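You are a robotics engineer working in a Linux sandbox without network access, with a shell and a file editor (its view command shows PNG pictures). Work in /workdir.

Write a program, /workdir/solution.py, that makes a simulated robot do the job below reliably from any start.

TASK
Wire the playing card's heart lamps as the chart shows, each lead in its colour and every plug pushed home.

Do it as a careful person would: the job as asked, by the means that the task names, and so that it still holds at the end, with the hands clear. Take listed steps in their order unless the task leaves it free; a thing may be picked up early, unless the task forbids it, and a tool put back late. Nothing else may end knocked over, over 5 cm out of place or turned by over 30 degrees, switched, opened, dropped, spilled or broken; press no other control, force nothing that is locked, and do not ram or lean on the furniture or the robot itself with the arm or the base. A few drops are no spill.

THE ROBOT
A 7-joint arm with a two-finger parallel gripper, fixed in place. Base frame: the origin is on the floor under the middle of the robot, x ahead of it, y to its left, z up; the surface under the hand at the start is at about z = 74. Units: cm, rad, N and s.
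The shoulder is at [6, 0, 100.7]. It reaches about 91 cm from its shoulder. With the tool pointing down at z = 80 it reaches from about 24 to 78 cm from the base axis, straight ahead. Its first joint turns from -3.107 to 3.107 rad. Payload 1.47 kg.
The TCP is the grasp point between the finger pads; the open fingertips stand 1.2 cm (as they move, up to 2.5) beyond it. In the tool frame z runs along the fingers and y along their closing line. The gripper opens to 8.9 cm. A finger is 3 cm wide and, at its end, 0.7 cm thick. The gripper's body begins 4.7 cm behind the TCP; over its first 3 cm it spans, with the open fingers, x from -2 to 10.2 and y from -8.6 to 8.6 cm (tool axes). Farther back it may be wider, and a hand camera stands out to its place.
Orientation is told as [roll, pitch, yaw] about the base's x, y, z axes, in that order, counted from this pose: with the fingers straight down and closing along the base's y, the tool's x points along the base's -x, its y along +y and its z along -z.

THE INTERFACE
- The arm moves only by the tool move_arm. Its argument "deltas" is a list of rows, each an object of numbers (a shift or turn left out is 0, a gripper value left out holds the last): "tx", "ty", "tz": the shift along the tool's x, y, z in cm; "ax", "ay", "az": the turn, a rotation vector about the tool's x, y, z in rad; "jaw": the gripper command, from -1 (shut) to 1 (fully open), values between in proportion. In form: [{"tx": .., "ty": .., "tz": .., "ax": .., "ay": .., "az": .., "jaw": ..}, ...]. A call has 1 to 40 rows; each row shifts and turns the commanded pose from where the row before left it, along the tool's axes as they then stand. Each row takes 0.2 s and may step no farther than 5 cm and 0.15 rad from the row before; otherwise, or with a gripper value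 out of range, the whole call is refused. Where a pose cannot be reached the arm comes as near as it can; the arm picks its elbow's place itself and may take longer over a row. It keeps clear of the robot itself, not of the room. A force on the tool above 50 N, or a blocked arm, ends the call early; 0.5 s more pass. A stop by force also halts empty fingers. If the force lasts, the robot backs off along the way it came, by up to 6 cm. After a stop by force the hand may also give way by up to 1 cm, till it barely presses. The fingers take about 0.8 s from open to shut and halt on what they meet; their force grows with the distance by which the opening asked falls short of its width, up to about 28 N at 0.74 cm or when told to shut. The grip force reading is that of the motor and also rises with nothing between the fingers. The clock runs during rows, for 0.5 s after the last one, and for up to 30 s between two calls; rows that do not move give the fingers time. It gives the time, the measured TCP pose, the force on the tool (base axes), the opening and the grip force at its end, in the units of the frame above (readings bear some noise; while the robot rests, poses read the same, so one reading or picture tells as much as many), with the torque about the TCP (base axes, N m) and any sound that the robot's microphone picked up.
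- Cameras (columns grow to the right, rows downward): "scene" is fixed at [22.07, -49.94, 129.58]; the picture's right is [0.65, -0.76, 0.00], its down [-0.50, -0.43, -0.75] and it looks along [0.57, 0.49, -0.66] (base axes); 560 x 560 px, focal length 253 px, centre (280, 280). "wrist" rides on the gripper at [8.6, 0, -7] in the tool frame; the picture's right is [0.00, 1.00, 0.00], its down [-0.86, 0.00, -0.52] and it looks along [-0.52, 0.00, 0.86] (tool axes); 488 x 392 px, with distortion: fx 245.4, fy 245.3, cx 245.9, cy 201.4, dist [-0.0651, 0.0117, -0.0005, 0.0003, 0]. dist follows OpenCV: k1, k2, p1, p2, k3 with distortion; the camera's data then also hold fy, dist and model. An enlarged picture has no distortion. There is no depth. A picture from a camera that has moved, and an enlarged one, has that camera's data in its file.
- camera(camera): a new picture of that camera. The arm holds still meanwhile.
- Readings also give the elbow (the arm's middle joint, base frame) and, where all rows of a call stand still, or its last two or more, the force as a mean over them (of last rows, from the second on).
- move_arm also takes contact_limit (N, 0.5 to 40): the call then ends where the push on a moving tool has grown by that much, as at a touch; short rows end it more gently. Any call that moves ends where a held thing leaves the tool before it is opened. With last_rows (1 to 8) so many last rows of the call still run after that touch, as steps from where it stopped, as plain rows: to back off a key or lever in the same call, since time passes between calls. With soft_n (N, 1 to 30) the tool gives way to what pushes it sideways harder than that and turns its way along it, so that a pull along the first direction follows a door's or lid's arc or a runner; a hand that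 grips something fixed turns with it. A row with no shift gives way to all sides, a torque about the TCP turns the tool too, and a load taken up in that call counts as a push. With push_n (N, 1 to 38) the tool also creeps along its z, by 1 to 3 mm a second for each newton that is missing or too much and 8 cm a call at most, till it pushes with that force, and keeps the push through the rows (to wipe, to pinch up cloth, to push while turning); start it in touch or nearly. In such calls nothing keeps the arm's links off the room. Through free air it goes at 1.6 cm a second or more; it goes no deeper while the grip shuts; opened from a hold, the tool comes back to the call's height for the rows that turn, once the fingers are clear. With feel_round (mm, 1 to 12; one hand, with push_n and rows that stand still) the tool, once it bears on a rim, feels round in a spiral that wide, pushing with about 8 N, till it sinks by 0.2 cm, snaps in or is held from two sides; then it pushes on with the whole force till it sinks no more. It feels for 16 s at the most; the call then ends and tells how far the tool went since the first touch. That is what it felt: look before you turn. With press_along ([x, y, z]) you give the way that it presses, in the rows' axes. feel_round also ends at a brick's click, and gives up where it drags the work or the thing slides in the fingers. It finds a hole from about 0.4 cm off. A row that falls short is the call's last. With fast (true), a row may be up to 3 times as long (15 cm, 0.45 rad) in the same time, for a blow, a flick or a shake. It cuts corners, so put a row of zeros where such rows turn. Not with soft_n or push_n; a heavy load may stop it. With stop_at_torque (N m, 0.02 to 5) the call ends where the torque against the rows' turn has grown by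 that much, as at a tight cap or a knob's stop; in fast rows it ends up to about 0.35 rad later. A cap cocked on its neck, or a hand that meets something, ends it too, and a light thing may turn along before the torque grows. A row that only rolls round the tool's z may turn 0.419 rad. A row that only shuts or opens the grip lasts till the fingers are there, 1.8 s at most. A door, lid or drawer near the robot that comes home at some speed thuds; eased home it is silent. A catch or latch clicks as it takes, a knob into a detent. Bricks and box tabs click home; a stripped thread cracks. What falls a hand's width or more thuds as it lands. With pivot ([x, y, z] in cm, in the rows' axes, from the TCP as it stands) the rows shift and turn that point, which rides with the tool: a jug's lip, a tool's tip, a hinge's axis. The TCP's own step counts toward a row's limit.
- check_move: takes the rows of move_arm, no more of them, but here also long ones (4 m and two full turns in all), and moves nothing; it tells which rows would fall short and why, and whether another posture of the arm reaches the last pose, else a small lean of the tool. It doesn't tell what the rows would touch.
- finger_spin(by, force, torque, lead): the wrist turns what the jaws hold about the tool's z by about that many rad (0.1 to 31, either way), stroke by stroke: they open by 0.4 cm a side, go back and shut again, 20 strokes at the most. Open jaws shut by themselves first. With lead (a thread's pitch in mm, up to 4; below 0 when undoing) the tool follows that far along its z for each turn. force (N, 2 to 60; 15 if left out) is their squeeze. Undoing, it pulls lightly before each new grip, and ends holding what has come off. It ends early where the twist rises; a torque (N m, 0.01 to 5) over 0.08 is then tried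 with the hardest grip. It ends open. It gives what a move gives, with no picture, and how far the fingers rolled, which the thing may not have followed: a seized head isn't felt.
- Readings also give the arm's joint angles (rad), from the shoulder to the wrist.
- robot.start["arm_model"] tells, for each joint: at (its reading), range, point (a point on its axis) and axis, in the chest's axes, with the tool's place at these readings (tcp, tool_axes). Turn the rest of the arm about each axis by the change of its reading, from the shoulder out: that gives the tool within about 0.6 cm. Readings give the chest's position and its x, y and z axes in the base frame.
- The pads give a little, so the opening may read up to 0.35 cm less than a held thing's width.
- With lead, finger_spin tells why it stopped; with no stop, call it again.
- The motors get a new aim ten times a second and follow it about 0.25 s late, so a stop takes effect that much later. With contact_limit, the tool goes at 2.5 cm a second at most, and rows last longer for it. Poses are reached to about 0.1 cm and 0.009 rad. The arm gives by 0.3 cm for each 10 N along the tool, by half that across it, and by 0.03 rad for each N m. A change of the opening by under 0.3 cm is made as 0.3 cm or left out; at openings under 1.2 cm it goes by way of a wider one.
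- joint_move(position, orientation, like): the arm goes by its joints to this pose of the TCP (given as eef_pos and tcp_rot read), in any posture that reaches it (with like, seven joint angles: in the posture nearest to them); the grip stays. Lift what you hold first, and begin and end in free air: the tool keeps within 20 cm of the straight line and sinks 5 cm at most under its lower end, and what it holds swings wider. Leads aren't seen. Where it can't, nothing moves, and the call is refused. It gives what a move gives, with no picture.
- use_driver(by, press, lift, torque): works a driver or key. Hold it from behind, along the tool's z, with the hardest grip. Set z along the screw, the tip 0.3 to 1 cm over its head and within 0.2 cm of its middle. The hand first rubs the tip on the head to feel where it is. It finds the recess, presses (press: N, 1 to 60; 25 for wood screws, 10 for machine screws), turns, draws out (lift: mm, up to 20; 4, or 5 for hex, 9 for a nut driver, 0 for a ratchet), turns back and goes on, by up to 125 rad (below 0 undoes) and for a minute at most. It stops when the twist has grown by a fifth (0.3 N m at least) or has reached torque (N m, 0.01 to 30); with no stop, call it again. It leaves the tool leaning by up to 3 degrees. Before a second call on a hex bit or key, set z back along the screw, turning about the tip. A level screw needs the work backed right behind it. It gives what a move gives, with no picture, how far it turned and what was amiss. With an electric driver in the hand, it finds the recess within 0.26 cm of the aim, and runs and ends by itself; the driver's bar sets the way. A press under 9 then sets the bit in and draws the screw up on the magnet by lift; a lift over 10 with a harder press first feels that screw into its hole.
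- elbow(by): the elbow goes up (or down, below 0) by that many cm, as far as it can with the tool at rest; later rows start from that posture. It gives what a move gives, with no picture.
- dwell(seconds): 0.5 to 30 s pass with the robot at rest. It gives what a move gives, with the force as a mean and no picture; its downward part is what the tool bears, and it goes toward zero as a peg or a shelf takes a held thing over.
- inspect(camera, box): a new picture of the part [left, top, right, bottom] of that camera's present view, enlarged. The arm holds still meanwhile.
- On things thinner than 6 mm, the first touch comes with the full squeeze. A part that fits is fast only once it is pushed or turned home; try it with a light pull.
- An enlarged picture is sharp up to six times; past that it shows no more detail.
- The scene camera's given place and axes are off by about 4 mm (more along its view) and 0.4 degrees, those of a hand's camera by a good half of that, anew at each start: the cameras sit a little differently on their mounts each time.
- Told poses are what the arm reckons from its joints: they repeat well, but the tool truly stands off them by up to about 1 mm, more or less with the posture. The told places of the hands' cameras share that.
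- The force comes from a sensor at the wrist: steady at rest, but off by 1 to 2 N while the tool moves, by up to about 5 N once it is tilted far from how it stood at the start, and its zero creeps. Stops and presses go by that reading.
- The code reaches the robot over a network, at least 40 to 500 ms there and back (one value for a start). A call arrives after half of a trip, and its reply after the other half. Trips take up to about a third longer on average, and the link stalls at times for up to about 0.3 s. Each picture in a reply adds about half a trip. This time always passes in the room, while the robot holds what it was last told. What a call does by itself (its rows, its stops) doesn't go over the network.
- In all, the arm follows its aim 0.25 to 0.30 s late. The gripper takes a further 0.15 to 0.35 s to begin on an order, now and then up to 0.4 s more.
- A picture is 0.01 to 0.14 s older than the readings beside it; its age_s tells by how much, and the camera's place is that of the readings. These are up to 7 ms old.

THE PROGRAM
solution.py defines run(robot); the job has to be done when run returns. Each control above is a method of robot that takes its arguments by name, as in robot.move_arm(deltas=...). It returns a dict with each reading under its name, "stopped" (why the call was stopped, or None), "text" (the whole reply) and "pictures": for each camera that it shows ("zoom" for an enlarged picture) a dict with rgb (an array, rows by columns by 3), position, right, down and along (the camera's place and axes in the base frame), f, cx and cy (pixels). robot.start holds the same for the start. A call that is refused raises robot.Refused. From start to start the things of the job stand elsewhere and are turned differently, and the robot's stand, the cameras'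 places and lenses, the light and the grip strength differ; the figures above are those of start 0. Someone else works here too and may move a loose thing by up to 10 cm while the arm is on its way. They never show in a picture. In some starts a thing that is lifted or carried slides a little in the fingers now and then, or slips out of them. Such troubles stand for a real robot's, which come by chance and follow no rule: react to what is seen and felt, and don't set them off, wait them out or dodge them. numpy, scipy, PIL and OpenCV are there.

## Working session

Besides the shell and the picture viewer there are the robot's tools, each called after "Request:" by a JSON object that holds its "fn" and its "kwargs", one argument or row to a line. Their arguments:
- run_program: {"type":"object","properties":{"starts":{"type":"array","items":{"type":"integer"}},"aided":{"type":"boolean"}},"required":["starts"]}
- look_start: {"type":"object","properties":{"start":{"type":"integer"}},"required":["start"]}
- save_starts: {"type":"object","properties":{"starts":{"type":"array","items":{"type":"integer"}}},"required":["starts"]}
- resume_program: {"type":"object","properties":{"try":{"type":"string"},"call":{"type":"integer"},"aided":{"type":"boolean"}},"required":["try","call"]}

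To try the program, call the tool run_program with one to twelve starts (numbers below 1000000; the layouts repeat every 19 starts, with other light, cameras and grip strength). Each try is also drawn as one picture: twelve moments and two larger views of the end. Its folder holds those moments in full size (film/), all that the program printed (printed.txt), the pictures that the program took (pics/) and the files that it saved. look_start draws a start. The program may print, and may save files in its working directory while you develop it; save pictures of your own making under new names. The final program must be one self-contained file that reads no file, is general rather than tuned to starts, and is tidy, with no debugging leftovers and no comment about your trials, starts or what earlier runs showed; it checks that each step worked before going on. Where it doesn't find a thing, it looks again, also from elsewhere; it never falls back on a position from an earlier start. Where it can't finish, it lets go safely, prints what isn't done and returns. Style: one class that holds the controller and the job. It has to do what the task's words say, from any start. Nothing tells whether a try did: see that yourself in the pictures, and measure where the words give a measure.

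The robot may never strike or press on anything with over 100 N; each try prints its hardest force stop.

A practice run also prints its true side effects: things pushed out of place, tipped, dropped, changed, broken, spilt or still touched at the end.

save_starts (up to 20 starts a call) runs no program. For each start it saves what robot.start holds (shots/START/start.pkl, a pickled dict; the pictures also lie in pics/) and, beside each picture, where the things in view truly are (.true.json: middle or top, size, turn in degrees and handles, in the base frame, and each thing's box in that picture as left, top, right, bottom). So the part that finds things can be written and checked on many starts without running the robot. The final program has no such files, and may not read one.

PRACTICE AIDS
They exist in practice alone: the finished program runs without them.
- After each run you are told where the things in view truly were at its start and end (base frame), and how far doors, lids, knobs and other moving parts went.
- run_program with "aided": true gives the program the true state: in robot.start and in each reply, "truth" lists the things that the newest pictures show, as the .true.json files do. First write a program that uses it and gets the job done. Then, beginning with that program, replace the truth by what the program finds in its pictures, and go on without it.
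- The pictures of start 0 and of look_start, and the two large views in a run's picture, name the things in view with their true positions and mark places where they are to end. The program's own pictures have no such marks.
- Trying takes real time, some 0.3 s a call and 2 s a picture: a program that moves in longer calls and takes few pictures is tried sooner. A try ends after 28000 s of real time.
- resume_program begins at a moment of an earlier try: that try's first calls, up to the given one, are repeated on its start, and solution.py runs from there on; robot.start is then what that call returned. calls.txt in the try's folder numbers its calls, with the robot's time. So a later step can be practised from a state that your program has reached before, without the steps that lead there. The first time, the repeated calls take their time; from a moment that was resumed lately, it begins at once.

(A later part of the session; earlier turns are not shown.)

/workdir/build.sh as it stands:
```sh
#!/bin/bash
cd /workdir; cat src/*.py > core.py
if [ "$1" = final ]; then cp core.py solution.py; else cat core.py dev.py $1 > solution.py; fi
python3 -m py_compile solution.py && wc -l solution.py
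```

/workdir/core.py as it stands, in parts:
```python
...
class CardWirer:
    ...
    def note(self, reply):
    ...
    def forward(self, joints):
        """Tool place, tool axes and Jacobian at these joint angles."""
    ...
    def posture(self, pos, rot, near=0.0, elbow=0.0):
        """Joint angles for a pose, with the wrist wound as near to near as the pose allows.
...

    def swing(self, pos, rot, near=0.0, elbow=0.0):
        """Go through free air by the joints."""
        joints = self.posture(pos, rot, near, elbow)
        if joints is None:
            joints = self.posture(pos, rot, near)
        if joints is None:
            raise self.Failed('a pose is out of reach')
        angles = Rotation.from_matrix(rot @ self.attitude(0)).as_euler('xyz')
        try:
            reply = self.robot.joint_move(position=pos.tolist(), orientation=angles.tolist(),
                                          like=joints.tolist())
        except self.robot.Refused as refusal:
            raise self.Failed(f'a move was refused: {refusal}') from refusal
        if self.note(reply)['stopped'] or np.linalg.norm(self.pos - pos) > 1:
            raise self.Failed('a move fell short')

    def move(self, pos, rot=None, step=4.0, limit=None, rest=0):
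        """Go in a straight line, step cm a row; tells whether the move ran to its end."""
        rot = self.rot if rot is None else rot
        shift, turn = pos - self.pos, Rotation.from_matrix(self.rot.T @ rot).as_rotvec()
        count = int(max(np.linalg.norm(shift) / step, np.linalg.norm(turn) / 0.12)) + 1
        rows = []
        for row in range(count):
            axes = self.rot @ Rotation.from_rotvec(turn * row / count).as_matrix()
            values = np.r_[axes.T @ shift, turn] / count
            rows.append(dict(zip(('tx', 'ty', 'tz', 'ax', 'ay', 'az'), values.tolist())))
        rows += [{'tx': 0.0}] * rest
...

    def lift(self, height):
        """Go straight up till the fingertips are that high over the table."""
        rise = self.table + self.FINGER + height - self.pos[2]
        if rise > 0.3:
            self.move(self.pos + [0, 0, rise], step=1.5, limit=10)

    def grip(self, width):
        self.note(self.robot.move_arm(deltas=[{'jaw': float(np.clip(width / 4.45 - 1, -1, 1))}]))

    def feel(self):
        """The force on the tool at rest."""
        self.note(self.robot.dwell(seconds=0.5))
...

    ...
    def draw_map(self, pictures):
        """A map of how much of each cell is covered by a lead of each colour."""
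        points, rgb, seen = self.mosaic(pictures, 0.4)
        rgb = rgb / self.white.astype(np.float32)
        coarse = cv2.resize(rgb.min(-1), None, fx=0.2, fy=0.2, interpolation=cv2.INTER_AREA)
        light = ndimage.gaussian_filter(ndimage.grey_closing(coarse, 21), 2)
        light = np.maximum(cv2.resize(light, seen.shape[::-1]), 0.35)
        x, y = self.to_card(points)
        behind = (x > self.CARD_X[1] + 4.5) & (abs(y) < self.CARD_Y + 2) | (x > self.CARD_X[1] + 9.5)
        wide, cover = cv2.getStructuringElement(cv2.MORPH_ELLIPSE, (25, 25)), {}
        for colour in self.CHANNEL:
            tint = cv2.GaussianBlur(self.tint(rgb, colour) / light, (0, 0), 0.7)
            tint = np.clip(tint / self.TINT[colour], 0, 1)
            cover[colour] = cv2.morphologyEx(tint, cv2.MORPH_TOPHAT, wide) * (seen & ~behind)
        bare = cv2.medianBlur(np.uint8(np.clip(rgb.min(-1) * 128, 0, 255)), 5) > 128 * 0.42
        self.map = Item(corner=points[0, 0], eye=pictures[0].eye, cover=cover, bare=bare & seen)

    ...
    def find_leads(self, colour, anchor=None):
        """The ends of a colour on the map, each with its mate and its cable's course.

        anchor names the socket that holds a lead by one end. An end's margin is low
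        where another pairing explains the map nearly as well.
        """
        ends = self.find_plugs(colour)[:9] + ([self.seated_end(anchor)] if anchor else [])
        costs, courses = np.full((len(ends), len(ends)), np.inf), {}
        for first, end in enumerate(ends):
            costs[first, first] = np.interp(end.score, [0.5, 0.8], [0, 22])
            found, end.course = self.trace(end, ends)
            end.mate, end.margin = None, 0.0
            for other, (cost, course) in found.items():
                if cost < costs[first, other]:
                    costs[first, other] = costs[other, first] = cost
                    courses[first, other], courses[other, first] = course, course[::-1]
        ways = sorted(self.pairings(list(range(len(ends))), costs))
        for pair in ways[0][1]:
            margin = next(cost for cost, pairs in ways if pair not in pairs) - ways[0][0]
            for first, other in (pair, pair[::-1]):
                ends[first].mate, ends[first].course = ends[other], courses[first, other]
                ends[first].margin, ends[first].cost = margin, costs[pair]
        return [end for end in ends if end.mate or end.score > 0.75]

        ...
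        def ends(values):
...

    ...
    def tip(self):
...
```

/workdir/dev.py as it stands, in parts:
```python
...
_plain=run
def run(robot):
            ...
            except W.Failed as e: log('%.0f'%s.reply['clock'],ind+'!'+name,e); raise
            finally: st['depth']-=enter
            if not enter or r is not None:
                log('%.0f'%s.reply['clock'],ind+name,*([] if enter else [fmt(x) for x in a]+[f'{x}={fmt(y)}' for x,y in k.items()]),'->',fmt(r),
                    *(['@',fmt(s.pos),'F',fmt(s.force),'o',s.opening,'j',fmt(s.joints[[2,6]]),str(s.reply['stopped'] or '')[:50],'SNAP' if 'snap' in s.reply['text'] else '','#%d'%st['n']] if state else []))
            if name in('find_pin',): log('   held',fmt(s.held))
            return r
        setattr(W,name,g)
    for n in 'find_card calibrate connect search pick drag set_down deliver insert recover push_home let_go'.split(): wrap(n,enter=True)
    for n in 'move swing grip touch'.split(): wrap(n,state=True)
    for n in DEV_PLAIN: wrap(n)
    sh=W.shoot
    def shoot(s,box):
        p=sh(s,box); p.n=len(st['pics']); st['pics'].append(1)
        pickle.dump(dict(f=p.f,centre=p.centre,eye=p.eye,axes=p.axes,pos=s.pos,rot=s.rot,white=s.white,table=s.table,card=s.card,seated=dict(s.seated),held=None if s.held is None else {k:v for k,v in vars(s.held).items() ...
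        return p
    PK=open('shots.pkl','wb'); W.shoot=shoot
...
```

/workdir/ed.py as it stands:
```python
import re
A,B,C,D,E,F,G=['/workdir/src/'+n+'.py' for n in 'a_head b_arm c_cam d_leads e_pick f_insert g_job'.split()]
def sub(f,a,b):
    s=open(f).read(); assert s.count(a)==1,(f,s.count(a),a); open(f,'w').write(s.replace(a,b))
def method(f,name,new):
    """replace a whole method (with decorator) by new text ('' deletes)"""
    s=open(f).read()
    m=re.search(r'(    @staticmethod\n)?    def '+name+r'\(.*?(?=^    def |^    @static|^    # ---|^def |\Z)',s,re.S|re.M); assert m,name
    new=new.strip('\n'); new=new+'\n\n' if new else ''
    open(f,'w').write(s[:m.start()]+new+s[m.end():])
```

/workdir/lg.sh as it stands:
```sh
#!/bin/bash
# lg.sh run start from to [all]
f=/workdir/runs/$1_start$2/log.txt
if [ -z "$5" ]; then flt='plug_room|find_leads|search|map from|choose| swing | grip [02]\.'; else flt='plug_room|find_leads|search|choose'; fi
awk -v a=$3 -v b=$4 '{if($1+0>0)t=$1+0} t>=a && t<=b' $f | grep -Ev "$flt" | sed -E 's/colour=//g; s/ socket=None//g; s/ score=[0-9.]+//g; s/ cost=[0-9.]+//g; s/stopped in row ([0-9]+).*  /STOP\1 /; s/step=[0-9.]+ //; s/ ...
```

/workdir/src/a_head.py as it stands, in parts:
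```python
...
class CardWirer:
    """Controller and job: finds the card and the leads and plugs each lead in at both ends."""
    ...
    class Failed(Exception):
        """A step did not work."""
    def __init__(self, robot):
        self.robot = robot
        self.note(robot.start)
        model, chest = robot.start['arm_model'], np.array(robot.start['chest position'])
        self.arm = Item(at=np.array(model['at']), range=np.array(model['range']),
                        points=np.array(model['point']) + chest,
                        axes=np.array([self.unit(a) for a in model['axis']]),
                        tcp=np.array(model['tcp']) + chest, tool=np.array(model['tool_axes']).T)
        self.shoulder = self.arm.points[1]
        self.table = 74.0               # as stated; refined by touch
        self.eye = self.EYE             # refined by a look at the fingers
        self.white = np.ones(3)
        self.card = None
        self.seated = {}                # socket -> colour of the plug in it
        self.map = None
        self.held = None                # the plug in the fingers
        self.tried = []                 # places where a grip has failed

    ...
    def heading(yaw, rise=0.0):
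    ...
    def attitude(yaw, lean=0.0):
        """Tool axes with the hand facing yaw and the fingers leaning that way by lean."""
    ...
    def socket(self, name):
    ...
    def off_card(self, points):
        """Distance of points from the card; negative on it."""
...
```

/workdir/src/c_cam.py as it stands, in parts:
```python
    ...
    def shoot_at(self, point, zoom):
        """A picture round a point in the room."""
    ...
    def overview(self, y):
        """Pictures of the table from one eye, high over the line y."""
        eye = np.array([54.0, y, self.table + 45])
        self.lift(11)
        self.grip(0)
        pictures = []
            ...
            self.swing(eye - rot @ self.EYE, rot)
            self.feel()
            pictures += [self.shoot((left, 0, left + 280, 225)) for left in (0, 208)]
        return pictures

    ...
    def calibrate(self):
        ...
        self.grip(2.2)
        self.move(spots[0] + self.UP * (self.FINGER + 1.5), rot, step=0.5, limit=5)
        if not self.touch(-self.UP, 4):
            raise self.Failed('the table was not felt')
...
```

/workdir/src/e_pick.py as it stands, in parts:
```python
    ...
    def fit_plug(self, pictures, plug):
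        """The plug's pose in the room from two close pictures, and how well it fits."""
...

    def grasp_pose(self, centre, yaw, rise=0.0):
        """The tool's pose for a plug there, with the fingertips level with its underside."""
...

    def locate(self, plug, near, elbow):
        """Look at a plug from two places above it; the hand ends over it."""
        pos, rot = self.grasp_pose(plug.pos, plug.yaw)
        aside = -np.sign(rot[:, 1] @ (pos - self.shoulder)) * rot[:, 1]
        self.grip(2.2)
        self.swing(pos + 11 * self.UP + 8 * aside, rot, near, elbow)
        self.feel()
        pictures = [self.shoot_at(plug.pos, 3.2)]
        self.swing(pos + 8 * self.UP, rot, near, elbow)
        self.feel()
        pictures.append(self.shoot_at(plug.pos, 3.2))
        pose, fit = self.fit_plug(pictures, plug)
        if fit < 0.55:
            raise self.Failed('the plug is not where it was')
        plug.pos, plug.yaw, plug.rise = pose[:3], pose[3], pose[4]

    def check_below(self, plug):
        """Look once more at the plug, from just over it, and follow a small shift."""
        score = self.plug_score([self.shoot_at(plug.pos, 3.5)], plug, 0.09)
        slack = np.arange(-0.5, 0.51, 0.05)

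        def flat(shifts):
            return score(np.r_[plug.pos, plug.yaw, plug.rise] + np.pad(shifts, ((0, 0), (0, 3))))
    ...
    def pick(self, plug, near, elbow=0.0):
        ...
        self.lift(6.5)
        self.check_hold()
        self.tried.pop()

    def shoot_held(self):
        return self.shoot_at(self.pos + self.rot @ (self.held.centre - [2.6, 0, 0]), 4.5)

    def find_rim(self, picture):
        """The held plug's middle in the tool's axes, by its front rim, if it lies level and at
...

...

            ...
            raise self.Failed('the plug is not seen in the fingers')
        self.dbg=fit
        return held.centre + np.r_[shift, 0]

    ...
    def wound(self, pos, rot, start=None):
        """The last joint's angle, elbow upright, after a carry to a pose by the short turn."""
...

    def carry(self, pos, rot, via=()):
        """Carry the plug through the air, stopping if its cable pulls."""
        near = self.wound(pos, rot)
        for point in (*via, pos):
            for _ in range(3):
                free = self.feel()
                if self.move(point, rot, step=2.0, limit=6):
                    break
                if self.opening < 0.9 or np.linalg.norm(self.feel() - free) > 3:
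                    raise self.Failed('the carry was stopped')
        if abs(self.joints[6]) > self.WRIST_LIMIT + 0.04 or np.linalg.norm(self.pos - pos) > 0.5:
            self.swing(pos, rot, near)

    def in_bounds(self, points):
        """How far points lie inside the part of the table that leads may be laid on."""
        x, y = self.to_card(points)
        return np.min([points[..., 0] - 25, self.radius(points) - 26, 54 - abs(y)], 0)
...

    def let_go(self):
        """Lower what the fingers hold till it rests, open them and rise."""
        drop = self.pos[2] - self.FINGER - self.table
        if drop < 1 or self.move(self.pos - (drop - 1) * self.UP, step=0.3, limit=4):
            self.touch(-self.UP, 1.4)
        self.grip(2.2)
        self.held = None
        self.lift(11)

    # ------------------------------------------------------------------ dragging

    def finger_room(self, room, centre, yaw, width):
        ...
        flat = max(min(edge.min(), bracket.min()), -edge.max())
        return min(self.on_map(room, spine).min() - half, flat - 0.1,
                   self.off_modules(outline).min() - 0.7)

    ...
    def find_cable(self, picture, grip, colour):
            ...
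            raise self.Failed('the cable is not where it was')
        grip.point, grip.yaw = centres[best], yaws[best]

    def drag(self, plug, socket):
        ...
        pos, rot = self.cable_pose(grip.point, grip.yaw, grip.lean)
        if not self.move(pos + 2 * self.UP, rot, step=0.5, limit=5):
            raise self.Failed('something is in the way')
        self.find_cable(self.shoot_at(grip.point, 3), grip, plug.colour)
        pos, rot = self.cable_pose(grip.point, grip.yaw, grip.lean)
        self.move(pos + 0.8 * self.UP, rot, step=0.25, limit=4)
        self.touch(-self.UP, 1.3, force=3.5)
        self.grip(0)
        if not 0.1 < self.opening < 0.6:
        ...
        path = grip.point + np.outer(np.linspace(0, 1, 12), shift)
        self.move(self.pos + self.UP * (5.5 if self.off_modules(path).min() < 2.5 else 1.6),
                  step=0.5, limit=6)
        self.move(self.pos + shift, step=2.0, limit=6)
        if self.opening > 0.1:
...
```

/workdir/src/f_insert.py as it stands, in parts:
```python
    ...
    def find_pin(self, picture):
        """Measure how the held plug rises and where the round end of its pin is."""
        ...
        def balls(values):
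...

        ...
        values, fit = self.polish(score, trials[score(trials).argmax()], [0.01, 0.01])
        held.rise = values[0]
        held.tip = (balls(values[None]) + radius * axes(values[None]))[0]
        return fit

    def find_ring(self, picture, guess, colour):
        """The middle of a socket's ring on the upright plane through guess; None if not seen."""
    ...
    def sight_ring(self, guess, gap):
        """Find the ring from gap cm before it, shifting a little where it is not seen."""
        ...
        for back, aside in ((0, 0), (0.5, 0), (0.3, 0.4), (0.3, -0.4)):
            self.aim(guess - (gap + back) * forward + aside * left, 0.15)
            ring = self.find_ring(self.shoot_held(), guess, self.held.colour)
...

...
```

View /workdir/tmp/m.png

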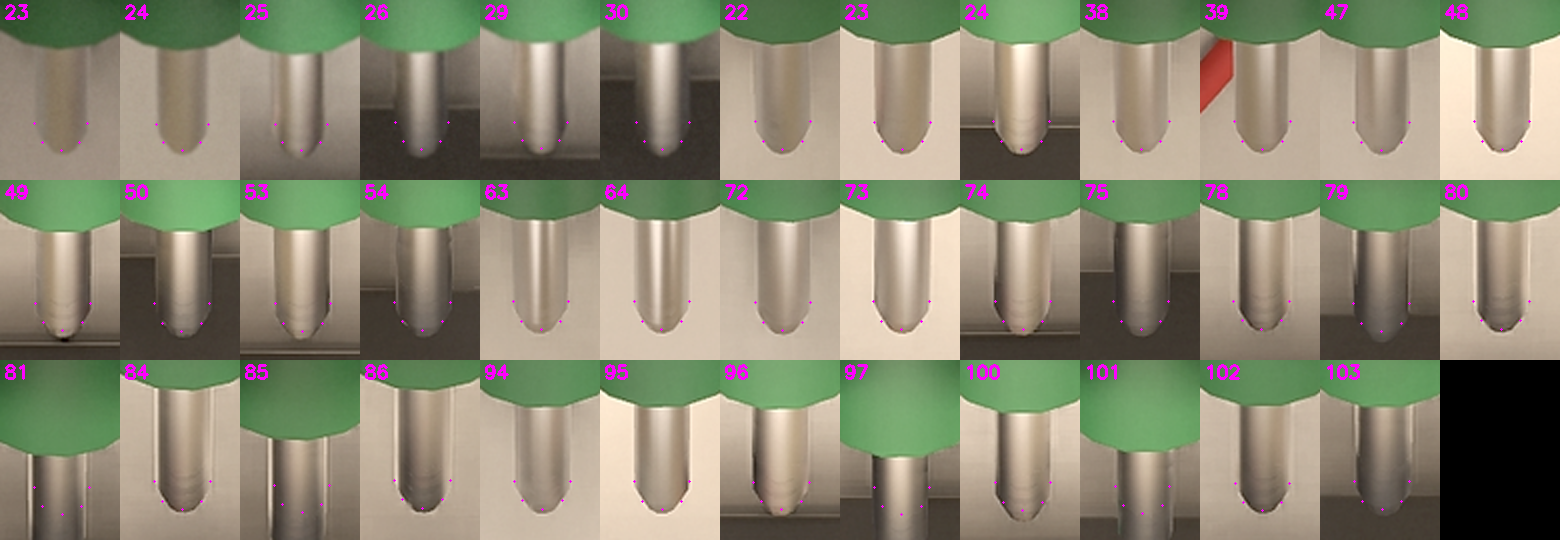

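```bash
cd /workdir && W=200 ./lg.sh 013 14 598 642 all | sed -E 's/\{green pos[^}]*\}//; s/ end=.*//' | head -20; python3 - <<'EOF'
from ed import *
sub(A,"        self.note(robot.start)\n","        self.note(robot.start)\n        self.aimed = self.pos           # where the arm was last told to be\n")
method(B,'swing','''
    def swing(self, pos, rot, near=0.0, elbow=0.0):
        """Go through free air by the joints."""
        postures = (self.posture(pos, rot, near, swung) for swung in (elbow, 0.0))
        joints = next((joints for joints in postures if joints is not None), None)
        if joints is None:
            raise self.Failed('a pose is out of reach')
        for share in (1, 0.5, 1, 0.5, 1):
            target = self.joints + share * (joints - self.joints)
            place, axes = pos, rot
            if share < 1:
                place, axes, _ = self.forward(target)
                place[2] = max(place[2], pos[2], self.pos[2]) + 2
            angles = Rotation.from_matrix(axes @ self.attitude(0)).as_euler('xyz')
            try:
                self.note(self.robot.joint_move(position=place.tolist(), orientation=angles.tolist(),
                                                like=target.tolist()))
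            except self.robot.Refused:
                continue
            self.aimed = self.pos
            if self.reply['stopped']:
                break
            if np.linalg.norm(self.pos - pos) < 1 and share == 1:
                return
        raise self.Failed('a move fell short')
''')
method(B,'move','''
    def move(self, pos, rot=None, step=4.0, limit=None):
        """Go in a straight line, step cm a row; tells whether the move ran to its end."""
        rot = self.rot if rot is None else rot
        shift, turn = pos - self.aimed, Rotation.from_matrix(self.rot.T @ rot).as_rotvec()
        count = int(max(np.linalg.norm(shift) / step, np.linalg.norm(turn) / 0.12)) + 1
        rows = []
        for row in range(count):
            axes = self.rot @ Rotation.from_rotvec(turn * row / count).as_matrix()
            values = np.r_[axes.T @ shift, turn] / count
            rows.append(dict(zip(('tx', 'ty', 'tz', 'ax', 'ay', 'az'), values.tolist())))
        guard = {} if limit is None else {'contact_limit': float(limit)}
        for first in range(0, len(rows), 40):
            if self.note(self.robot.move_arm(deltas=rows[first:first + 40], **guard))['stopped']:
                self.aimed = self.pos
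                return False
        self.aimed = pos + 0.4 * (self.pos - pos)
        return True

    def approach(self, pos, rot, limit=5):
        """Go to a near pose, where nothing should be in the way."""
        for _ in range(2):
            if self.move(pos, rot, step=0.5, limit=limit):
                return
        raise self.Failed('something is in the way')
''')
method(B,'settle','')
method(B,'touch','''
    def touch(self, way, distance, expected=np.inf):
        """Creep along way till the tool bears on something; tells whether it does.

        A stop short of the expected distance counts only if a second try ends there too.
        """
        start, rot = self.pos, self.rot
        goal = self.aimed + way * distance
        while not self.move(goal, rot, step=0.13, limit=2.5):
            gone = (self.pos - start) @ way
            if gone > expected - 0.15:
                return True
            expected, last = np.inf, gone
            if self.move(goal, rot, step=0.13, limit=2.5):
                break
            if (self.pos - start) @ way < last + 0.08:
                return True
        return False
''')
method(B,'lift','''
    def lift(self, height):
        """Go straight up till the fingertips are that high over the table."""
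        rise = self.table + self.FINGER + height - self.pos[2]
        if rise > 0.3:
            self.move(self.aimed + rise * self.UP, step=1.5, limit=8 if self.held else None)
''')
method(B,'grip','''
    def grip(self, width):
        if abs(width - self.opening) > 0.15:
            self.note(self.robot.move_arm(deltas=[{'jaw': width / 4.45 - 1}]))
''')
sub(C,"""        self.move(spots[0] + self.UP * (self.FINGER + 1.5), rot, step=0.5, limit=5)
""","""        self.approach(spots[0] + self.UP * (self.FINGER + 1.5), rot)
""")
sub(C,"            self.feel()\n            pictures +=","            pictures +=")
sub(C,"""        bare = cv2""" if False else "XXXX","") if False else None
sub(D,"""        bare = cv2.medianBlur(np.uint8(np.clip(rgb.min(-1) * 128, 0, 255)), 5) > 128 * 0.42
        self.map = Item(corner=points[0, 0], eye=pictures[0].eye, cover=cover, bare=bare & seen)""","""        self.map = Item(corner=points[0, 0], eye=pictures[0].eye, cover=cover)""")
sub(D,"ends[first].margin, ends[first].cost = margin, costs[pair]","ends[first].margin = margin")
method(E,'grasp_pose','''
    def grasp_pose(self, centre, yaw):
        """The tool's pose for a plug there, with the fingertips level with its underside."""
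        rot = self.attitude(yaw)
        return centre - rot @ [-self.AHEAD, 0, self.FINGER - self.RADIUS], rot
''')
method(E,'locate','''
    def locate(self, plug, near, elbow):
        """Look at a plug from two places above it; the hand ends over it."""
        pos, rot = self.grasp_pose(plug.pos, plug.yaw)
        inward = -np.sign(rot[:, 1] @ (pos - self.shoulder)) * rot[:, 1]
        views = [(pos + 11 * self.UP + aside * inward, winding)
                 for winding in (near, 0.0) for aside in (8, -8)]
        view, winding = next((view for view in views if self.posture(view[0], rot, view[1]) is not None),
                             views[0])
        self.grip(2.2)
        self.swing(view, rot, winding, elbow)
        pictures = [self.shoot_at(plug.pos, 3.2)]
        self.swing(pos + 8 * self.UP, rot, near, elbow)
        pictures.append(self.shoot_at(plug.pos, 3.2))
        pose, fit = self.fit_plug(pictures, plug)
        if fit < 0.5:
            raise self.Failed('the plug is not where it was')
        plug.pos, plug.yaw, plug.rise = pose[:3], pose[3], pose[4]
        lying = self.table + self.RADIUS + self.CARD_TOP * (self.off_card(plug.pos) < 0)
        if plug.pos[2] < lying + 0.25 and abs(plug.rise) < 0.15:
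            plug.pos[2], plug.rise = lying, 0.0
''')
method(E,'pick','''
    def pick(self, plug, near, elbow):
        """Take a plug by its body, from above, with its pin ahead of the fingers."""
        self.locate(plug, near, elbow)
        self.tried.append(plug.pos)
        pos, rot = self.grasp_pose(plug.pos, plug.yaw)
        self.approach(pos + 1.7 * self.UP, rot)
        self.check_below(plug)
        pos, rot = self.grasp_pose(plug.pos, plug.yaw)
        self.approach(pos + 1.4 * self.UP, rot)
        self.touch(-self.UP, 1.8, 1.4)
        if self.pos[2] - pos[2] > 0.3:
            raise self.Failed('the fingers landed on something')
        self.grip(0)
        if not 0.95 < self.opening < 1.35:
            raise self.Failed('the fingers did not close on a plug')
        self.held = Item(colour=plug.colour, centre=self.rot.T @ (plug.pos - self.pos) * [1, 0, 1],
                         rise=None, tip=None, end=plug)
        self.held.centre = self.find_rim(self.shoot_held())
        self.lift(6.5)
        self.check_hold()
        self.tried.pop()
''')
sub(E,"        self.dbg=fit\n","")
sub(E,"- [2.6, 0, 0]), 4.5)","- [2.6, 0, 0]), 5)")
method(E,'check_hold','''
    def check_hold(self):
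        """Make sure that the plug still sits well in the fingers, and measure how it sits."""
        held = self.held
        if self.opening < 0.9:
            self.held = None
            raise self.Failed('the plug slipped out')
        picture = self.shoot_held()
        centre = self.find_rim(picture)
        moved, held.centre = abs(centre - held.centre).max(), centre
        if held.tip is None or moved > 0.04:
            self.find_pin(picture)
        if moved > 0.4 or centre[0] > -0.2 or abs(held.rise) > 0.2:
            raise self.Failed('the plug sits askew in the fingers')
        return picture
''')
sub(F,"""        held.rise = values[0]
        held.tip = (balls(values[None]) + radius * axes(values[None]))[0]
        return fit
""","""        if fit < 0.62:
            values = np.array([held.rise or 0.0, 0])
        held.rise = values[0]
        held.tip = (balls(values[None]) + radius * axes(values[None]))[0]
        return fit
""")
method(E,'carry','''
    def carry(self, pos, rot, via=()):
        """Carry the plug through the air, stopping if its cable pulls."""
        near = self.wound(pos, rot)
        for point in (*via, pos):
            for _ in range(3):
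                start = self.pos
                if self.move(point, rot, step=2.0, limit=5):
                    break
                if self.opening < 0.9 or np.linalg.norm(self.pos - start) < 1.5:
                    raise self.Failed('the carry was stopped')
            else:
                raise self.Failed('the carry was stopped')
        if abs(self.joints[6]) > self.WRIST_LIMIT + 0.04 or np.linalg.norm(self.pos - pos) > 0.5:
            self.swing(pos, rot, near)
''')
method(E,'let_go','''
    def let_go(self):
        """Lower what the fingers hold till it rests, open them and rise."""
        drop = self.pos[2] - self.FINGER - self.table
        if drop < 1 or self.move(self.aimed - (drop - 0.8) * self.UP, step=0.4, limit=4):
            self.touch(-self.UP, 1.2, 0.0)
        self.grip(2.2)
        self.held = None
        self.lift(11)
''')
sub(E,"        grip.point, grip.yaw = centres[best], yaws[best]","        grip.point, grip.yaw = centres[best] - 0.2 * self.UP, yaws[best]")
sub(E,"""        if not self.move(pos + 2 * self.UP, rot, step=0.5, limit=5):
            raise self.Failed('something is in the way')
""","""        self.approach(pos + 1.5 * self.UP, rot)
""")
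sub(E,"""        self.move(pos + 0.8 * self.UP, rot, step=0.25, limit=4)
        self.touch(-self.UP, 1.3, force=3.5)
""","""        self.approach(pos + 1.1 * self.UP, rot)
        self.touch(-self.UP, 1.6, 1.1)
""")
sub(E,"""        self.move(self.pos + self.UP * (5.5""","""        self.move(self.aimed + self.UP * (5.5""")
sub(E,"self.move(self.pos + shift, step=2.0, limit=6)","self.move(self.aimed + shift, step=2.0, limit=6)")
sub(E,"flat - 0.1,","flat - 0.4,")
method(F,'aim','''
    def aim(self, tip):
        """Bring the pin's tip to a place, with the plug level and along the sockets."""
        rot = self.attitude(self.card[2], -self.held.rise)
        self.approach(tip - rot @ self.held.tip, rot)
''')
sub(F,"aside * left, 0.15)","aside * left)")
EOF
```

```text
598 grip 0 -> None @ [41.78,14.22,76.7] F [1.1,0.2,0.3] o 1.11 j [-0.82,2.16] #379
598 find_rim <pic 63> -> [-0.58,0.12,2.23]
601 move [41.78,14.22,83.04] limit=10 -> True @ [41.76,14.17,83.06] F [1.0,0.1,0.3] o 1.11 j [-0.93,2.38] #381
601 find_rim <pic 64> -> [-0.58,0.1,2.23]
601 >set_down [56.3,14.44,76.0] 2 OUT
608 move [42.45,2.96,83.04] <rot 0.08 -0.00> limit=6 -> True @ [42.49,3.01,83.04] F [0.9,0.1,0.5] o 1.17 j [0.55,3.06] #384
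609 swing [42.45,2.96,83.04] <rot 0.08 -0.00> 3.14 -> None @ [42.44,3.0,83.08] F [1.2,0.5,0.2] o 1.11 j [1.04,2.93] #385
609 >let_go
614 move [42.44,3.0,77.54] limit=4 -> True @ [42.47,2.95,77.54] F [1.0,0.1,0.5] o 1.11 j [1.91,2.81] #386
617 move [42.47,2.95,76.14] <rot 0.08 -0.00> limit=2.00 -> False @ [42.44,2.94,76.76] F [1.0,0.1,0.7] o 1.11 j [1.98,2.77] STOP10 #388
620 move [42.47,2.95,76.14] <rot 0.08 -0.00> limit=2.00 -> False @ [42.44,2.94,76.76] F [1.0,0.0,0.9] o 1.11 j [1.98,2.77] STOP3 #390
622 move [42.47,2.95,76.14] <rot 0.08 -0.00> limit=2.00 -> False @ [42.44,2.94,76.76] F [1.0,-0.1,1.0] o 1.11 j [1.98,2.77] STOP2 #392
624 move [42.47,2.95,76.14] <rot 0.08 -0.00> limit=2.00 -> False @ [42.44,2.94,76.76] F [1.0,0.0,1.1] o 1.11 j [1.98,2.76] STOP2 #394
626 move [42.47,2.95,76.14] <rot 0.08 -0.00> limit=2.00 -> False @ [42.45,2.94,76.76] F [1.1,0.0,1.0] o 1.11 j [1.98,2.76] STOP2 #396
628 touch [0,0,-1.0] 1.40 -> True @ [42.45,2.95,76.76] F [1.1,0.0,0.7] o 1.11 j [1.98,2.76] #397
629 grip 2.20 -> None @ [42.45,2.95,76.76] F [1.0,0.2,0.5] o 2.25 j [1.98,2.76] #398
634 move [42.45,2.95,87.54] limit=10 -> True @ [42.46,3.01,87.58] F [1.1,-0.1,0.3] o 2.25 j [1.13,2.71] #399
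635 grip 0 -> None @ [42.46,3.0,87.57] F [1.3,-0.1,0.5] o 0.0 j [1.13,2.71] #400
639 swing [45.4,3.48,112.0] <rot 3.14 -0.00> -> None @ [45.42,3.51,112.01] F [1.3,-0.1,0.3] o 0.0 j [0.01,0.09] #401
```

```bash
cd /workdir && python3 - <<'EOF'
from ed import *
method(F,'insert','''
    def find_socket(self, name):
        """Come down before a socket, feel its face and find the middle of its ring."""
        forward, held, ring = self.heading(self.card[2]), self.held, self.socket(name)
        self.aim(ring - 2.3 * forward)
        seen = self.find_ring(self.check_hold(), ring, held.colour)
        ring = self.sight_ring(ring, 1.5) if seen is None else seen
        self.aim(ring - 0.7 * forward + 0.7 * self.UP)
        if not self.touch(forward, 1.5):
            raise self.Failed('the socket was not felt')
        depth = (self.tip() - ring) @ forward
        return self.sight_ring(ring + depth * (forward - 0.8 * self.UP), 1.1)

    def insert(self, name):
        pass
''')
EOF
cat > x3.py <<'EOF'
def exp_insert(w,name):
    R=w.robot; fw=w.heading(w.card[2]); left=w.heading(w.card[2]+np.pi/2)
    ring=w.find_socket(name); print('ring',np.round(ring,2),'held',np.round(w.held.centre,2),round(w.held.rise,3))
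    variant=int(abs(R.start['eef_pos'][0])*100)%2
    def st(t):
        r=w.reply; w.aimed=w.pos
        return f"{t} d{(w.tip()-ring)@fw:.2f} F{np.round(w.force).astype(int).tolist()} p{np.arcsin(-w.rot[2,0])-base:+.2f}{' SNAP' if 'snap' in r['text'] else ''}{' stop:'+r['stopped'][15:50] if r['stopped'] and t!='in' else ''}".replace(', ',',')
    def press(rows,n,**k):
        w.note(R.move_arm(deltas=rows,push_n=n,press_along=(w.rot.T@fw).tolist(),**k)); return 'snap' in w.reply['text']
    for dp,dy,dz,mode in [(0,0,0,0),(.06,0,0,0),(-.06,0,0,0),(0,.1,0,0),(0,0,.1,0),(0,0,-.1,0),(.12,0,0,0),(-.12,0,0,0),(0,0,0,1),(0,.25,0,1),(0,0,.25,1),(0,0,-.25,1),(.08,0,0,1),(-.08,0,0,1)]:
        rot=w.attitude(w.card[2],-w.held.rise+dp); base=np.arcsin(-w.attitude(w.card[2],-w.held.rise)[2,0])
        w.approach(ring-0.3*fw+dy*left+dz*w.UP-rot@w.held.tip,rot)
        out=[f'{dp} {dy} {dz} m{mode}']
        if mode==0:
            w.move(w.aimed+1.0*fw,rot,step=0.1,limit=6); out.append(st('in'))
            if (w.tip()-ring)@fw>0.25:
                ok=press([{'tx':0.}]*8,18); out.append(st('P'))
                if not ok:
                    pv=(w.held.tip+[0.4,0,0]).tolist()
                    for sg in (1,-1):
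                        if not ok:
                            ok=press([{'ay':sg*0.02}]*6+[{'ay':-sg*0.04}]*3,18,pivot=pv); out.append(st('R%d'%sg))
        else:
            t=w.reply['clock']; press([{'tx':0.}]*3,22,feel_round=3); out.append(st('FR')+' %.0fs'%(w.reply['clock']-t))
        d=(w.tip()-ring)@fw
        rot=w.rot
        w.move(w.pos-(d+2.3)*fw,rot,step=0.15); out.append(str(w.reply['stopped'] or '')[:40])
        w.aim(ring-2.3*fw)
        try: w.check_hold()
        except w.Failed as e: out.append(str(e))
        out.append('held %.2f %.2f'%(w.held.centre[0],w.held.rise)); print(' | '.join(out))
        ring=w.sight_ring(ring,1.1)
    raise SystemExit
CardWirer.insert=exp_insert
def main(robot):
    try: _plain(robot)
    except SystemExit: pass
DEV_MAIN=main
EOF
sed -i "s/'find_card calibrate connect search pick drag set_down deliver insert recover push_home let_go'/'find_card calibrate connect search pick drag set_down deliver insert recover push_home let_go find_socket'/" dev.py
./build.sh x3.py
```

```text
1266 solution.py
```

Request:
{"fn": "run_program", "kwargs": {
  "starts": [0,5,14]
}}

```text
start 0: the program crashed; ended at 281 s after 176 calls; force stops 0; side effects: none; picture: runs/016_start0/film.png
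truly, at the start (base frame, cm): red lead middle [64.6, 31.9, 74.2]; red plug middle [76.5, 29.9, 74.6], turned -110.0 degrees; red plug middle [75.0, 25.7, 74.6], turned -110.0 degrees; blue lead middle [69.3, -31.5, 74.5]; blue plug middle [80.9, -35.1, 74.6], turned -119.0 degrees; blue plug middle [78.8, -38.9, 74.6], turned -119.0 degrees; green lead middle [50.8, -34.2, 74.3]; green plug middle [63.2, -33.7, 74.6], turned -102.0 degrees; green plug middle [62.4, -38.2, 74.6], turned -98.0 degrees; green lead middle [63.2, -39.9, 74.2]; green plug middle [74.1, -45.5, 74.6], turned -127.0 degrees; green plug middle [71.5, -49.0, 74.6], turned -127.0 degrees; green lead middle [52.3, 17.3, 74.2]; green plug middle [64.1, 19.5, 74.6], turned -82.0 degrees; green plug middle [64.7, 15.2, 74.6], turned -82.0 degrees; green lead middle [66.6, 42.3, 74.2]
truly, at the end (base frame, cm): red lead middle [64.6, 31.9, 74.2]; red plug middle [76.5, 29.9, 74.6], turned -110.0 degrees; red plug middle [75.0, 25.7, 74.6], turned -110.0 degrees; blue lead middle [69.3, -31.5, 74.5]; blue plug middle [80.9, -35.1, 74.6], turned -119.0 degrees; blue plug middle [78.8, -38.9, 74.6], turned -119.0 degrees; green lead middle [50.8, -34.2, 74.3]; green plug middle [63.2, -33.7, 74.6], turned -102.0 degrees; green plug middle [62.4, -38.2, 74.6], turned -98.0 degrees; green lead middle [63.2, -39.9, 74.2]; green plug middle [74.1, -45.5, 74.6], turned -127.0 degrees; green plug middle [71.5, -49.0, 74.6], turned -127.0 degrees; green lead middle [34.0, 21.4, 74.2]; green plug middle [45.5, 23.7, 74.6], turned -97.0 degrees; green plug middle [45.9, 14.9, 74.6], turned -90.0 degrees; green lead middle [66.6, 42.3, 74.2]
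2 OUT: a pose is out of reach
2 OUT: a pose is out of reach
2 OUT: a pose is out of reach
2 OUT: a pose is out of reach
2 OUT: a pose is out of reach
2 OUT: a pose is out of reach
2 OUT: a pose is out of reach
2 OUT: a pose is out of reach
2 OUT: a pose is out of reach
2 OUT: a pose is out of reach
2 OUT: a pose is out of reach
2 OUT: a pose is out of reach
2 OUT: a pose is out of reach
Traceback (most recent call last):
  File "solution.py", line 1225, in run
    try: DEV_MAIN(Count())
         ~~~~~~~~^^^^^^^^^
  File "solution.py", line 1264, in main
    try: _plain(robot)
         ~~~~~~^^^^^^^
  File "solution.py", line 1176, in run
    CardWirer(robot).run()
    ~~~~~~~~~~~~~~~~~~~~^^
  File "solution.py", line 1169, in run
    side = self.connect(colour, first, None, side)
  File "solution.py", line 1198, in g
    try: r=f(s,*a,**k)
           ~^^^^^^^^^^
  File "solution.py", line 1148, in connect
    raise self.Failed(f'the {colour} lead is not in {name}')
<run_path>.CardWirer.Failed: the green lead is not in 2 OUT

start 5: the program ran to its end; ended at 342 s after 164 calls; force stops 0; side effects: card green lead b is still touched; picture: runs/016_start5/film.png
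truly, at the start (base frame, cm): red lead middle [60.0, 26.0, 74.2]; red plug middle [71.3, 30.1, 74.6], turned -80.0 degrees; red plug middle [72.1, 25.8, 74.6], turned -80.0 degrees; blue lead middle [52.6, -39.7, 74.2]; blue plug middle [64.0, -35.0, 74.6], turned -58.0 degrees; green lead middle [65.7, -41.0, 74.3]; green plug middle [77.1, -39.7, 74.6], turned -66.0 degrees; green lead middle [59.1, -47.3, 74.3]; green plug middle [70.8, -46.2, 74.6], turned -100.0 degrees; green plug middle [71.3, -51.1, 74.6], turned -97.0 degrees; green lead middle [56.6, 16.3, 74.2]; green plug middle [67.5, 20.1, 74.6], turned -67.0 degrees; green plug middle [69.2, 16.0, 74.6], turned -67.0 degrees; green lead middle [52.9, 35.6, 74.2]; green plug middle [65.0, 37.4, 74.6], turned -92.0 degrees; green plug middle [64.9, 33.0, 74.6], turned -92.0 degrees
truly, at the end (base frame, cm): red lead middle [60.0, 25.8, 74.2]; blue lead middle [52.6, -39.7, 74.2]; blue plug middle [61.6, -31.3, 74.6], turned -58.0 degrees; blue plug middle [64.0, -35.0, 74.6], turned -58.0 degrees; green lead middle [65.7, -41.0, 74.3]; green plug middle [77.1, -39.7, 74.6], turned -66.0 degrees; green lead middle [59.1, -47.3, 74.3]; green plug middle [70.8, -46.2, 74.6], turned -100.0 degrees; green plug middle [71.3, -51.1, 74.6], turned -97.0 degrees; green lead middle [56.6, 16.3, 74.2]; green lead middle [40.9, -10.5, 74.3]; green plug middle [52.4, -23.3, 76.0], turned -89.0 degrees; wiring chart middle [93.6, -12.1, 87.3], turned -89.0 degrees
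ring [ 56.09 -23.3   75.95] held [-0.52  0.    1.97] -0.003
0 0 0 m0 | in d0.42 F[-2,0,0] p-0.01 | P d1.39 F[-19,3,6] p-0.02 SNAP |  | held -0.52 -0.00
0.06 0 0 m0 | in d0.35 F[-1,0,0] p+0.05 | P d0.72 F[-18,2,6] p+0.04 | R1 d1.40 F[-21,3,8] p+0.03 SNAP |  | held -0.52 -0.00
-0.06 0 0 m0 | in d0.19 F[0,0,1] p-0.07 |  | held -0.52 -0.00
0 0.1 0 m0 | in d0.40 F[-2,-1,0] p-0.00 | P d1.39 F[-20,0,8] p-0.02 SNAP |  | held -0.53 -0.00
0 0 0.1 m0 | in d0.58 F[3,-1,-4] p-0.01 | P d1.42 F[-20,2,5] p-0.02 SNAP |  | held -0.51 -0.00
0 0 -0.1 m0 | in d0.26 F[0,0,2] p-0.00 | P d1.41 F[-15,1,8] p-0.01 SNAP |  | held -0.52 -0.00
0.12 0 0 m0 | in d0.32 F[0,0,0] p+0.12 | P d0.65 F[-18,2,6] p+0.11 | R1 d0.98 F[-21,2,10] p+0.10 | R-1 d1.18 F[-13,2,8] p+0.12 |  | held -0.44 -0.12
-0.12 0 0 m0 | in d0.41 F[0,0,0] p-0.13 | P d0.71 F[-21,2,8] p-0.13 | R1 d1.08 F[-13,2,3] p-0.13 | R-1 d1.49 F[-15,2,2] p-0.13 SNAP |  | held -0.46 -0.12
0 0 0 m1 | FR d1.54 F[-1,0,0] p-0.13 SNAP stop:3: it sank and bears again,or is h 7s |  | held -0.47 -0.12
0 0.25 0 m1 | FR d0.90 F[-1,-1,0] p-0.05 stop:3: it sank and bears again,or is h 5s |  | held -0.48 -0.12
0 0 0.25 m1 | FR d1.53 F[-1,-1,0] p-0.15 SNAP stop:3: it sank and bears again,or is h 9s |  | held -0.49 -0.12
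0 0 -0.25 m1 | FR d1.60 F[-2,0,0] p-0.16 SNAP stop:3: it sank and bears again,or is h 18s |  | held -0.45 -0.12
0.08 0 0 m1 | FR d0.31 F[-8,1,-1] p+0.07 17s |  | held -0.46 -0.12
-0.08 0 0 m1 | FR d1.63 F[-1,0,0] p-0.18 SNAP stop:3: it sank and bears again,or is h 6s |  | held -0.45 -0.12

start 14: the program ran to its end; ended at 349 s after 182 calls; force stops 0; side effects: card green lead b is still touched; picture: runs/016_start14/film.png
truly, at the start (base frame, cm): red lead middle [69.2, 38.0, 74.2]; red plug middle [81.3, 37.8, 74.6], turned -101.0 degrees; red plug middle [80.4, 33.7, 74.6], turned -108.0 degrees; blue lead middle [57.4, -26.9, 74.2]; blue plug middle [69.7, -26.4, 74.6], turned -98.0 degrees; blue plug middle [69.1, -30.8, 74.6], turned -98.0 degrees; green lead middle [69.9, -35.9, 74.2]; green lead middle [49.5, -37.4, 74.2]; green plug middle [60.3, -43.3, 74.6], turned -129.0 degrees; green plug middle [57.6, -46.7, 74.6], turned -129.0 degrees; green lead middle [68.2, 34.0, 74.3]; green plug middle [79.2, 28.5, 74.6], turned -128.0 degrees; green plug middle [76.5, 25.1, 74.6], turned -127.0 degrees; green lead middle [61.8, 39.0, 74.4]; green plug middle [72.5, 45.3, 74.6], turned -70.0 degrees; green plug middle [73.9, 41.1, 74.6], turned -71.0 degrees
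truly, at the end (base frame, cm): red lead middle [69.2, 38.0, 74.2]; blue lead middle [57.4, -26.9, 74.2]; blue plug middle [69.1, -30.8, 74.6], turned -98.0 degrees; green lead middle [69.9, -35.9, 74.2]; green lead middle [42.1, -5.3, 74.3]; green plug middle [52.5, -18.4, 76.0], turned -88.0 degrees; green lead middle [61.5, 39.6, 74.3]; wiring chart middle [94.1, -4.8, 87.3], turned -93.0 degrees
ring [ 56.15 -18.29  75.98] held [-0.43  0.    1.96] -0.022
0 0 0 m0 | in d0.43 F[-6,0,2] p-0.00 | P d1.40 F[-18,2,8] p-0.01 SNAP |  | held -0.43 -0.02
0.06 0 0 m0 | in d0.08 F[0,0,1] p+0.06 |  | held -0.43 -0.02
-0.06 0 0 m0 | in d0.25 F[-1,0,1] p-0.06 |  | held -0.43 -0.02
0 0.1 0 m0 | in d0.42 F[-2,-1,1] p+0.00 | P d1.37 F[-19,0,8] p-0.01 SNAP |  | held -0.43 -0.02
0 0 0.1 m0 | in d0.58 F[3,-1,-1] p-0.00 | P d1.41 F[-18,0,8] p-0.02 SNAP |  | held -0.44 -0.02
0 0 -0.1 m0 | in d0.12 F[0,0,0] p+0.00 |  | held -0.43 -0.02
0.12 0 0 m0 | in d0.26 F[0,0,0] p+0.12 | P d0.50 F[-18,2,6] p+0.11 | R1 d0.87 F[-18,1,8] p+0.10 | R-1 d1.08 F[-13,1,7] p+0.12 |  | held -0.37 -0.11
-0.12 0 0 m0 | in d0.43 F[1,0,0] p-0.12 | P d0.65 F[-18,0,8] p-0.14 | R1 d1.03 F[-13,0,2] p-0.14 | R-1 d1.49 F[-16,2,3] p-0.14 SNAP |  | held -0.37 -0.11
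0 0 0 m1 | FR d1.51 F[-1,0,1] p-0.10 SNAP stop:3: it sank and bears again,or is h 6s |  | held -0.37 -0.11
0 0.25 0 m1 | FR d0.94 F[1,0,0] p-0.05 stop:3: it sank and bears again,or is h 3s |  | held -0.39 -0.11
0 0 0.25 m1 | FR d1.55 F[0,0,1] p-0.14 SNAP stop:3: it sank and bears again,or is h 8s |  | held -0.40 -0.11
0 0 -0.25 m1 | FR d1.56 F[0,-1,0] p-0.15 SNAP stop:3: it sank and bears again,or is h 12s |  | held -0.39 -0.11
0.08 0 0 m1 | FR d0.29 F[-10,2,3] p+0.07 10s |  | held -0.39 -0.11
-0.08 0 0 m1 | FR d1.58 F[0,0,-1] p-0.16 SNAP stop:3: it sank and bears again,or is h 5s |  | held -0.39 -0.11
```

```bash
cd /workdir && W=200 ./lg.sh 016 0 45 140 all | sed -E 's/ end=.*//' | head -40
```

```text
46 swing [43.4,17.6,86.53] <rot -1.53 -0.00> -> None @ [43.4,17.62,86.49] F [0.1,0.1,-0.4] o 1.87 j [-0.13,-1.17] #34
46 find_cable <pic 13> {point=[43.5,17.6,73.99] yaw=-1.37 lean=0 length=19.50} green -> None
51 move [43.5,17.6,78.03] <rot -1.38 -0.00> limit=5 -> True @ [43.55,17.65,78.0] F [0.0,-0.1,-0.3] o 1.87 j [-0.11,-1.36] #36
51 find_cable <pic 14> {point=[43.5,17.6,73.99] yaw=-1.37 lean=0 length=19.50} green -> None
52 move [43.5,17.6,77.63] <rot -1.38 -0.00> limit=5 -> True @ [43.58,17.61,77.68] F [0.0,-0.4,-0.2] o 1.87 j [-0.11,-1.34] #38
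54 move [43.53,17.61,76.05] <rot -1.38 0.01> limit=2.50 -> False @ [43.56,17.58,76.58] F [0.0,-0.3,0.2] o 1.87 j [-0.11,-1.35] STOP11 #39
54 touch [0,0,-1.0] 1.60 1.10 -> True @ [43.56,17.58,76.58] F [0.0,-0.3,0.2] o 1.87 j [-0.11,-1.35] STOP11 #39
56 grip 0 -> None @ [43.56,17.57,76.57] F [-0.1,-0.3,-0.1] o 0.29 j [-0.11,-1.35] #40
57 move [43.56,17.58,78.18] limit=6 -> True @ [43.54,17.58,78.14] F [0.1,-0.1,-0.5] o 0.29 j [-0.11,-1.34] #41
65 move [26.27,22.61,78.16] limit=6 -> True @ [26.28,22.52,78.19] F [0.1,-0.2,-0.2] o 0.29 j [0.1,-0.94] #42
65 >let_go
66 move [26.27,22.57,77.31] limit=4 -> True @ [26.29,22.53,77.34] F [-0.1,0.2,0.1] o 0.29 j [0.1,-0.93] #43
69 move [26.28,22.56,76.12] <rot -1.38 0.01> limit=2.50 -> False @ [26.3,22.54,76.58] F [0.1,-0.1,0.5] o 0.29 j [0.1,-0.93] STOP9 #44
69 touch [0,0,-1.0] 1.20 0.00 -> True @ [26.3,22.54,76.58] F [0.1,-0.1,0.5] o 0.29 j [0.1,-0.93] STOP9 #44
70 grip 2.20 -> None @ [26.3,22.54,76.58] F [0.0,0.0,-0.2] o 2.16 j [0.1,-0.93] #45
73 move [26.3,22.54,87.53] limit=None -> True @ [26.21,22.52,87.49] F [-0.2,-0.3,0.0] o 2.16 j [0.09,-0.96] #46
74 grip 0 -> None @ [26.22,22.54,87.52] F [0.0,-0.1,-0.1] o 0.0 j [0.09,-0.96] #47
76 swing [45.4,19.41,111.99] <rot 3.14 -0.00> -> None @ [45.43,19.35,112.0] F [0.0,-0.1,-0.2] o 0.0 j [0.02,0.46] #48
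78 swing [51.17,19.41,108.27] <rot 3.14 -0.63> -> None @ [51.19,19.42,108.3] F [0.1,-0.7,-0.7] o 0.0 j [0.04,0.76] #51
 map from pics [15,16,17,18]
78 route {green pos=[45.8,14.7,74.39] yaw=0.00 mate=[45.3,23.6,74.39] margin=40.74} 2 OUT -> (3.50,0.00)
78 >pick {green pos=[45.8,14.7,74.39] yaw=0.00 mate=[45.3,23.6,74.39] margin=40.74} 3.50 0.00
82 grip 2.20 -> None @ [51.19,19.42,108.3] F [0.4,-0.6,-0.7] o 2.2 j [0.04,0.76] #54
86 swing [45.25,6.7,87.35] <rot 0.00 -0.00> 0.00 0.00 -> None @ [45.19,6.72,87.34] F [-0.3,0.0,0.0] o 2.2 j [-0.48,-2.92] #55
86 !swing a pose is out of reach
86 !pick a pose is out of reach
86 >recover 2 OUT None
86 grip 2.20 -> None @ [45.19,6.72,87.34] F [-0.3,0.0,0.0] o 2.2 j [-0.48,-2.92] #56
88 grip 0 -> None @ [45.2,6.72,87.35] F [-0.1,0.0,0.2] o 0.0 j [-0.48,-2.92] #57
93 swing [45.4,14.7,111.99] <rot 3.14 -0.00> -> None @ [45.38,14.66,112.05] F [0.3,0.0,-0.2] o 0.0 j [-0.01,0.35] #58
95 swing [51.17,14.7,108.27] <rot 3.14 -0.63> -> None @ [51.13,14.67,108.3] F [0.4,-0.8,-0.9] o 0.0 j [0.02,0.6] #61
 map from pics [20,21,22,23]
95 route {green pos=[45.7,14.81,74.39] yaw=0.00 mate=[45.3,23.61,74.39] margin=40.99} 2 OUT -> (3.50,0.00)
95 >pick {green pos=[45.7,14.81,74.39] yaw=0.00 mate=[45.3,23.61,74.39] margin=40.99} 3.50 0.00
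98 grip 2.20 -> None @ [51.14,14.65,108.3] F [0.3,-0.7,-0.9] o 2.2 j [0.02,0.6] #64
103 swing [45.15,6.81,87.35] <rot 0.00 -0.00> 0.00 0.00 -> None @ [45.1,6.8,87.36] F [0.3,-0.4,-0.4] o 2.2 j [-0.46,-2.91] #65
103 !swing a pose is out of reach
103 !pick a pose is out of reach
103 >recover 2 OUT None
103 grip 2.20 -> None @ [45.1,6.8,87.36] F [0.3,-0.4,-0.4] o 2.2 j [-0.46,-2.91] #66
```

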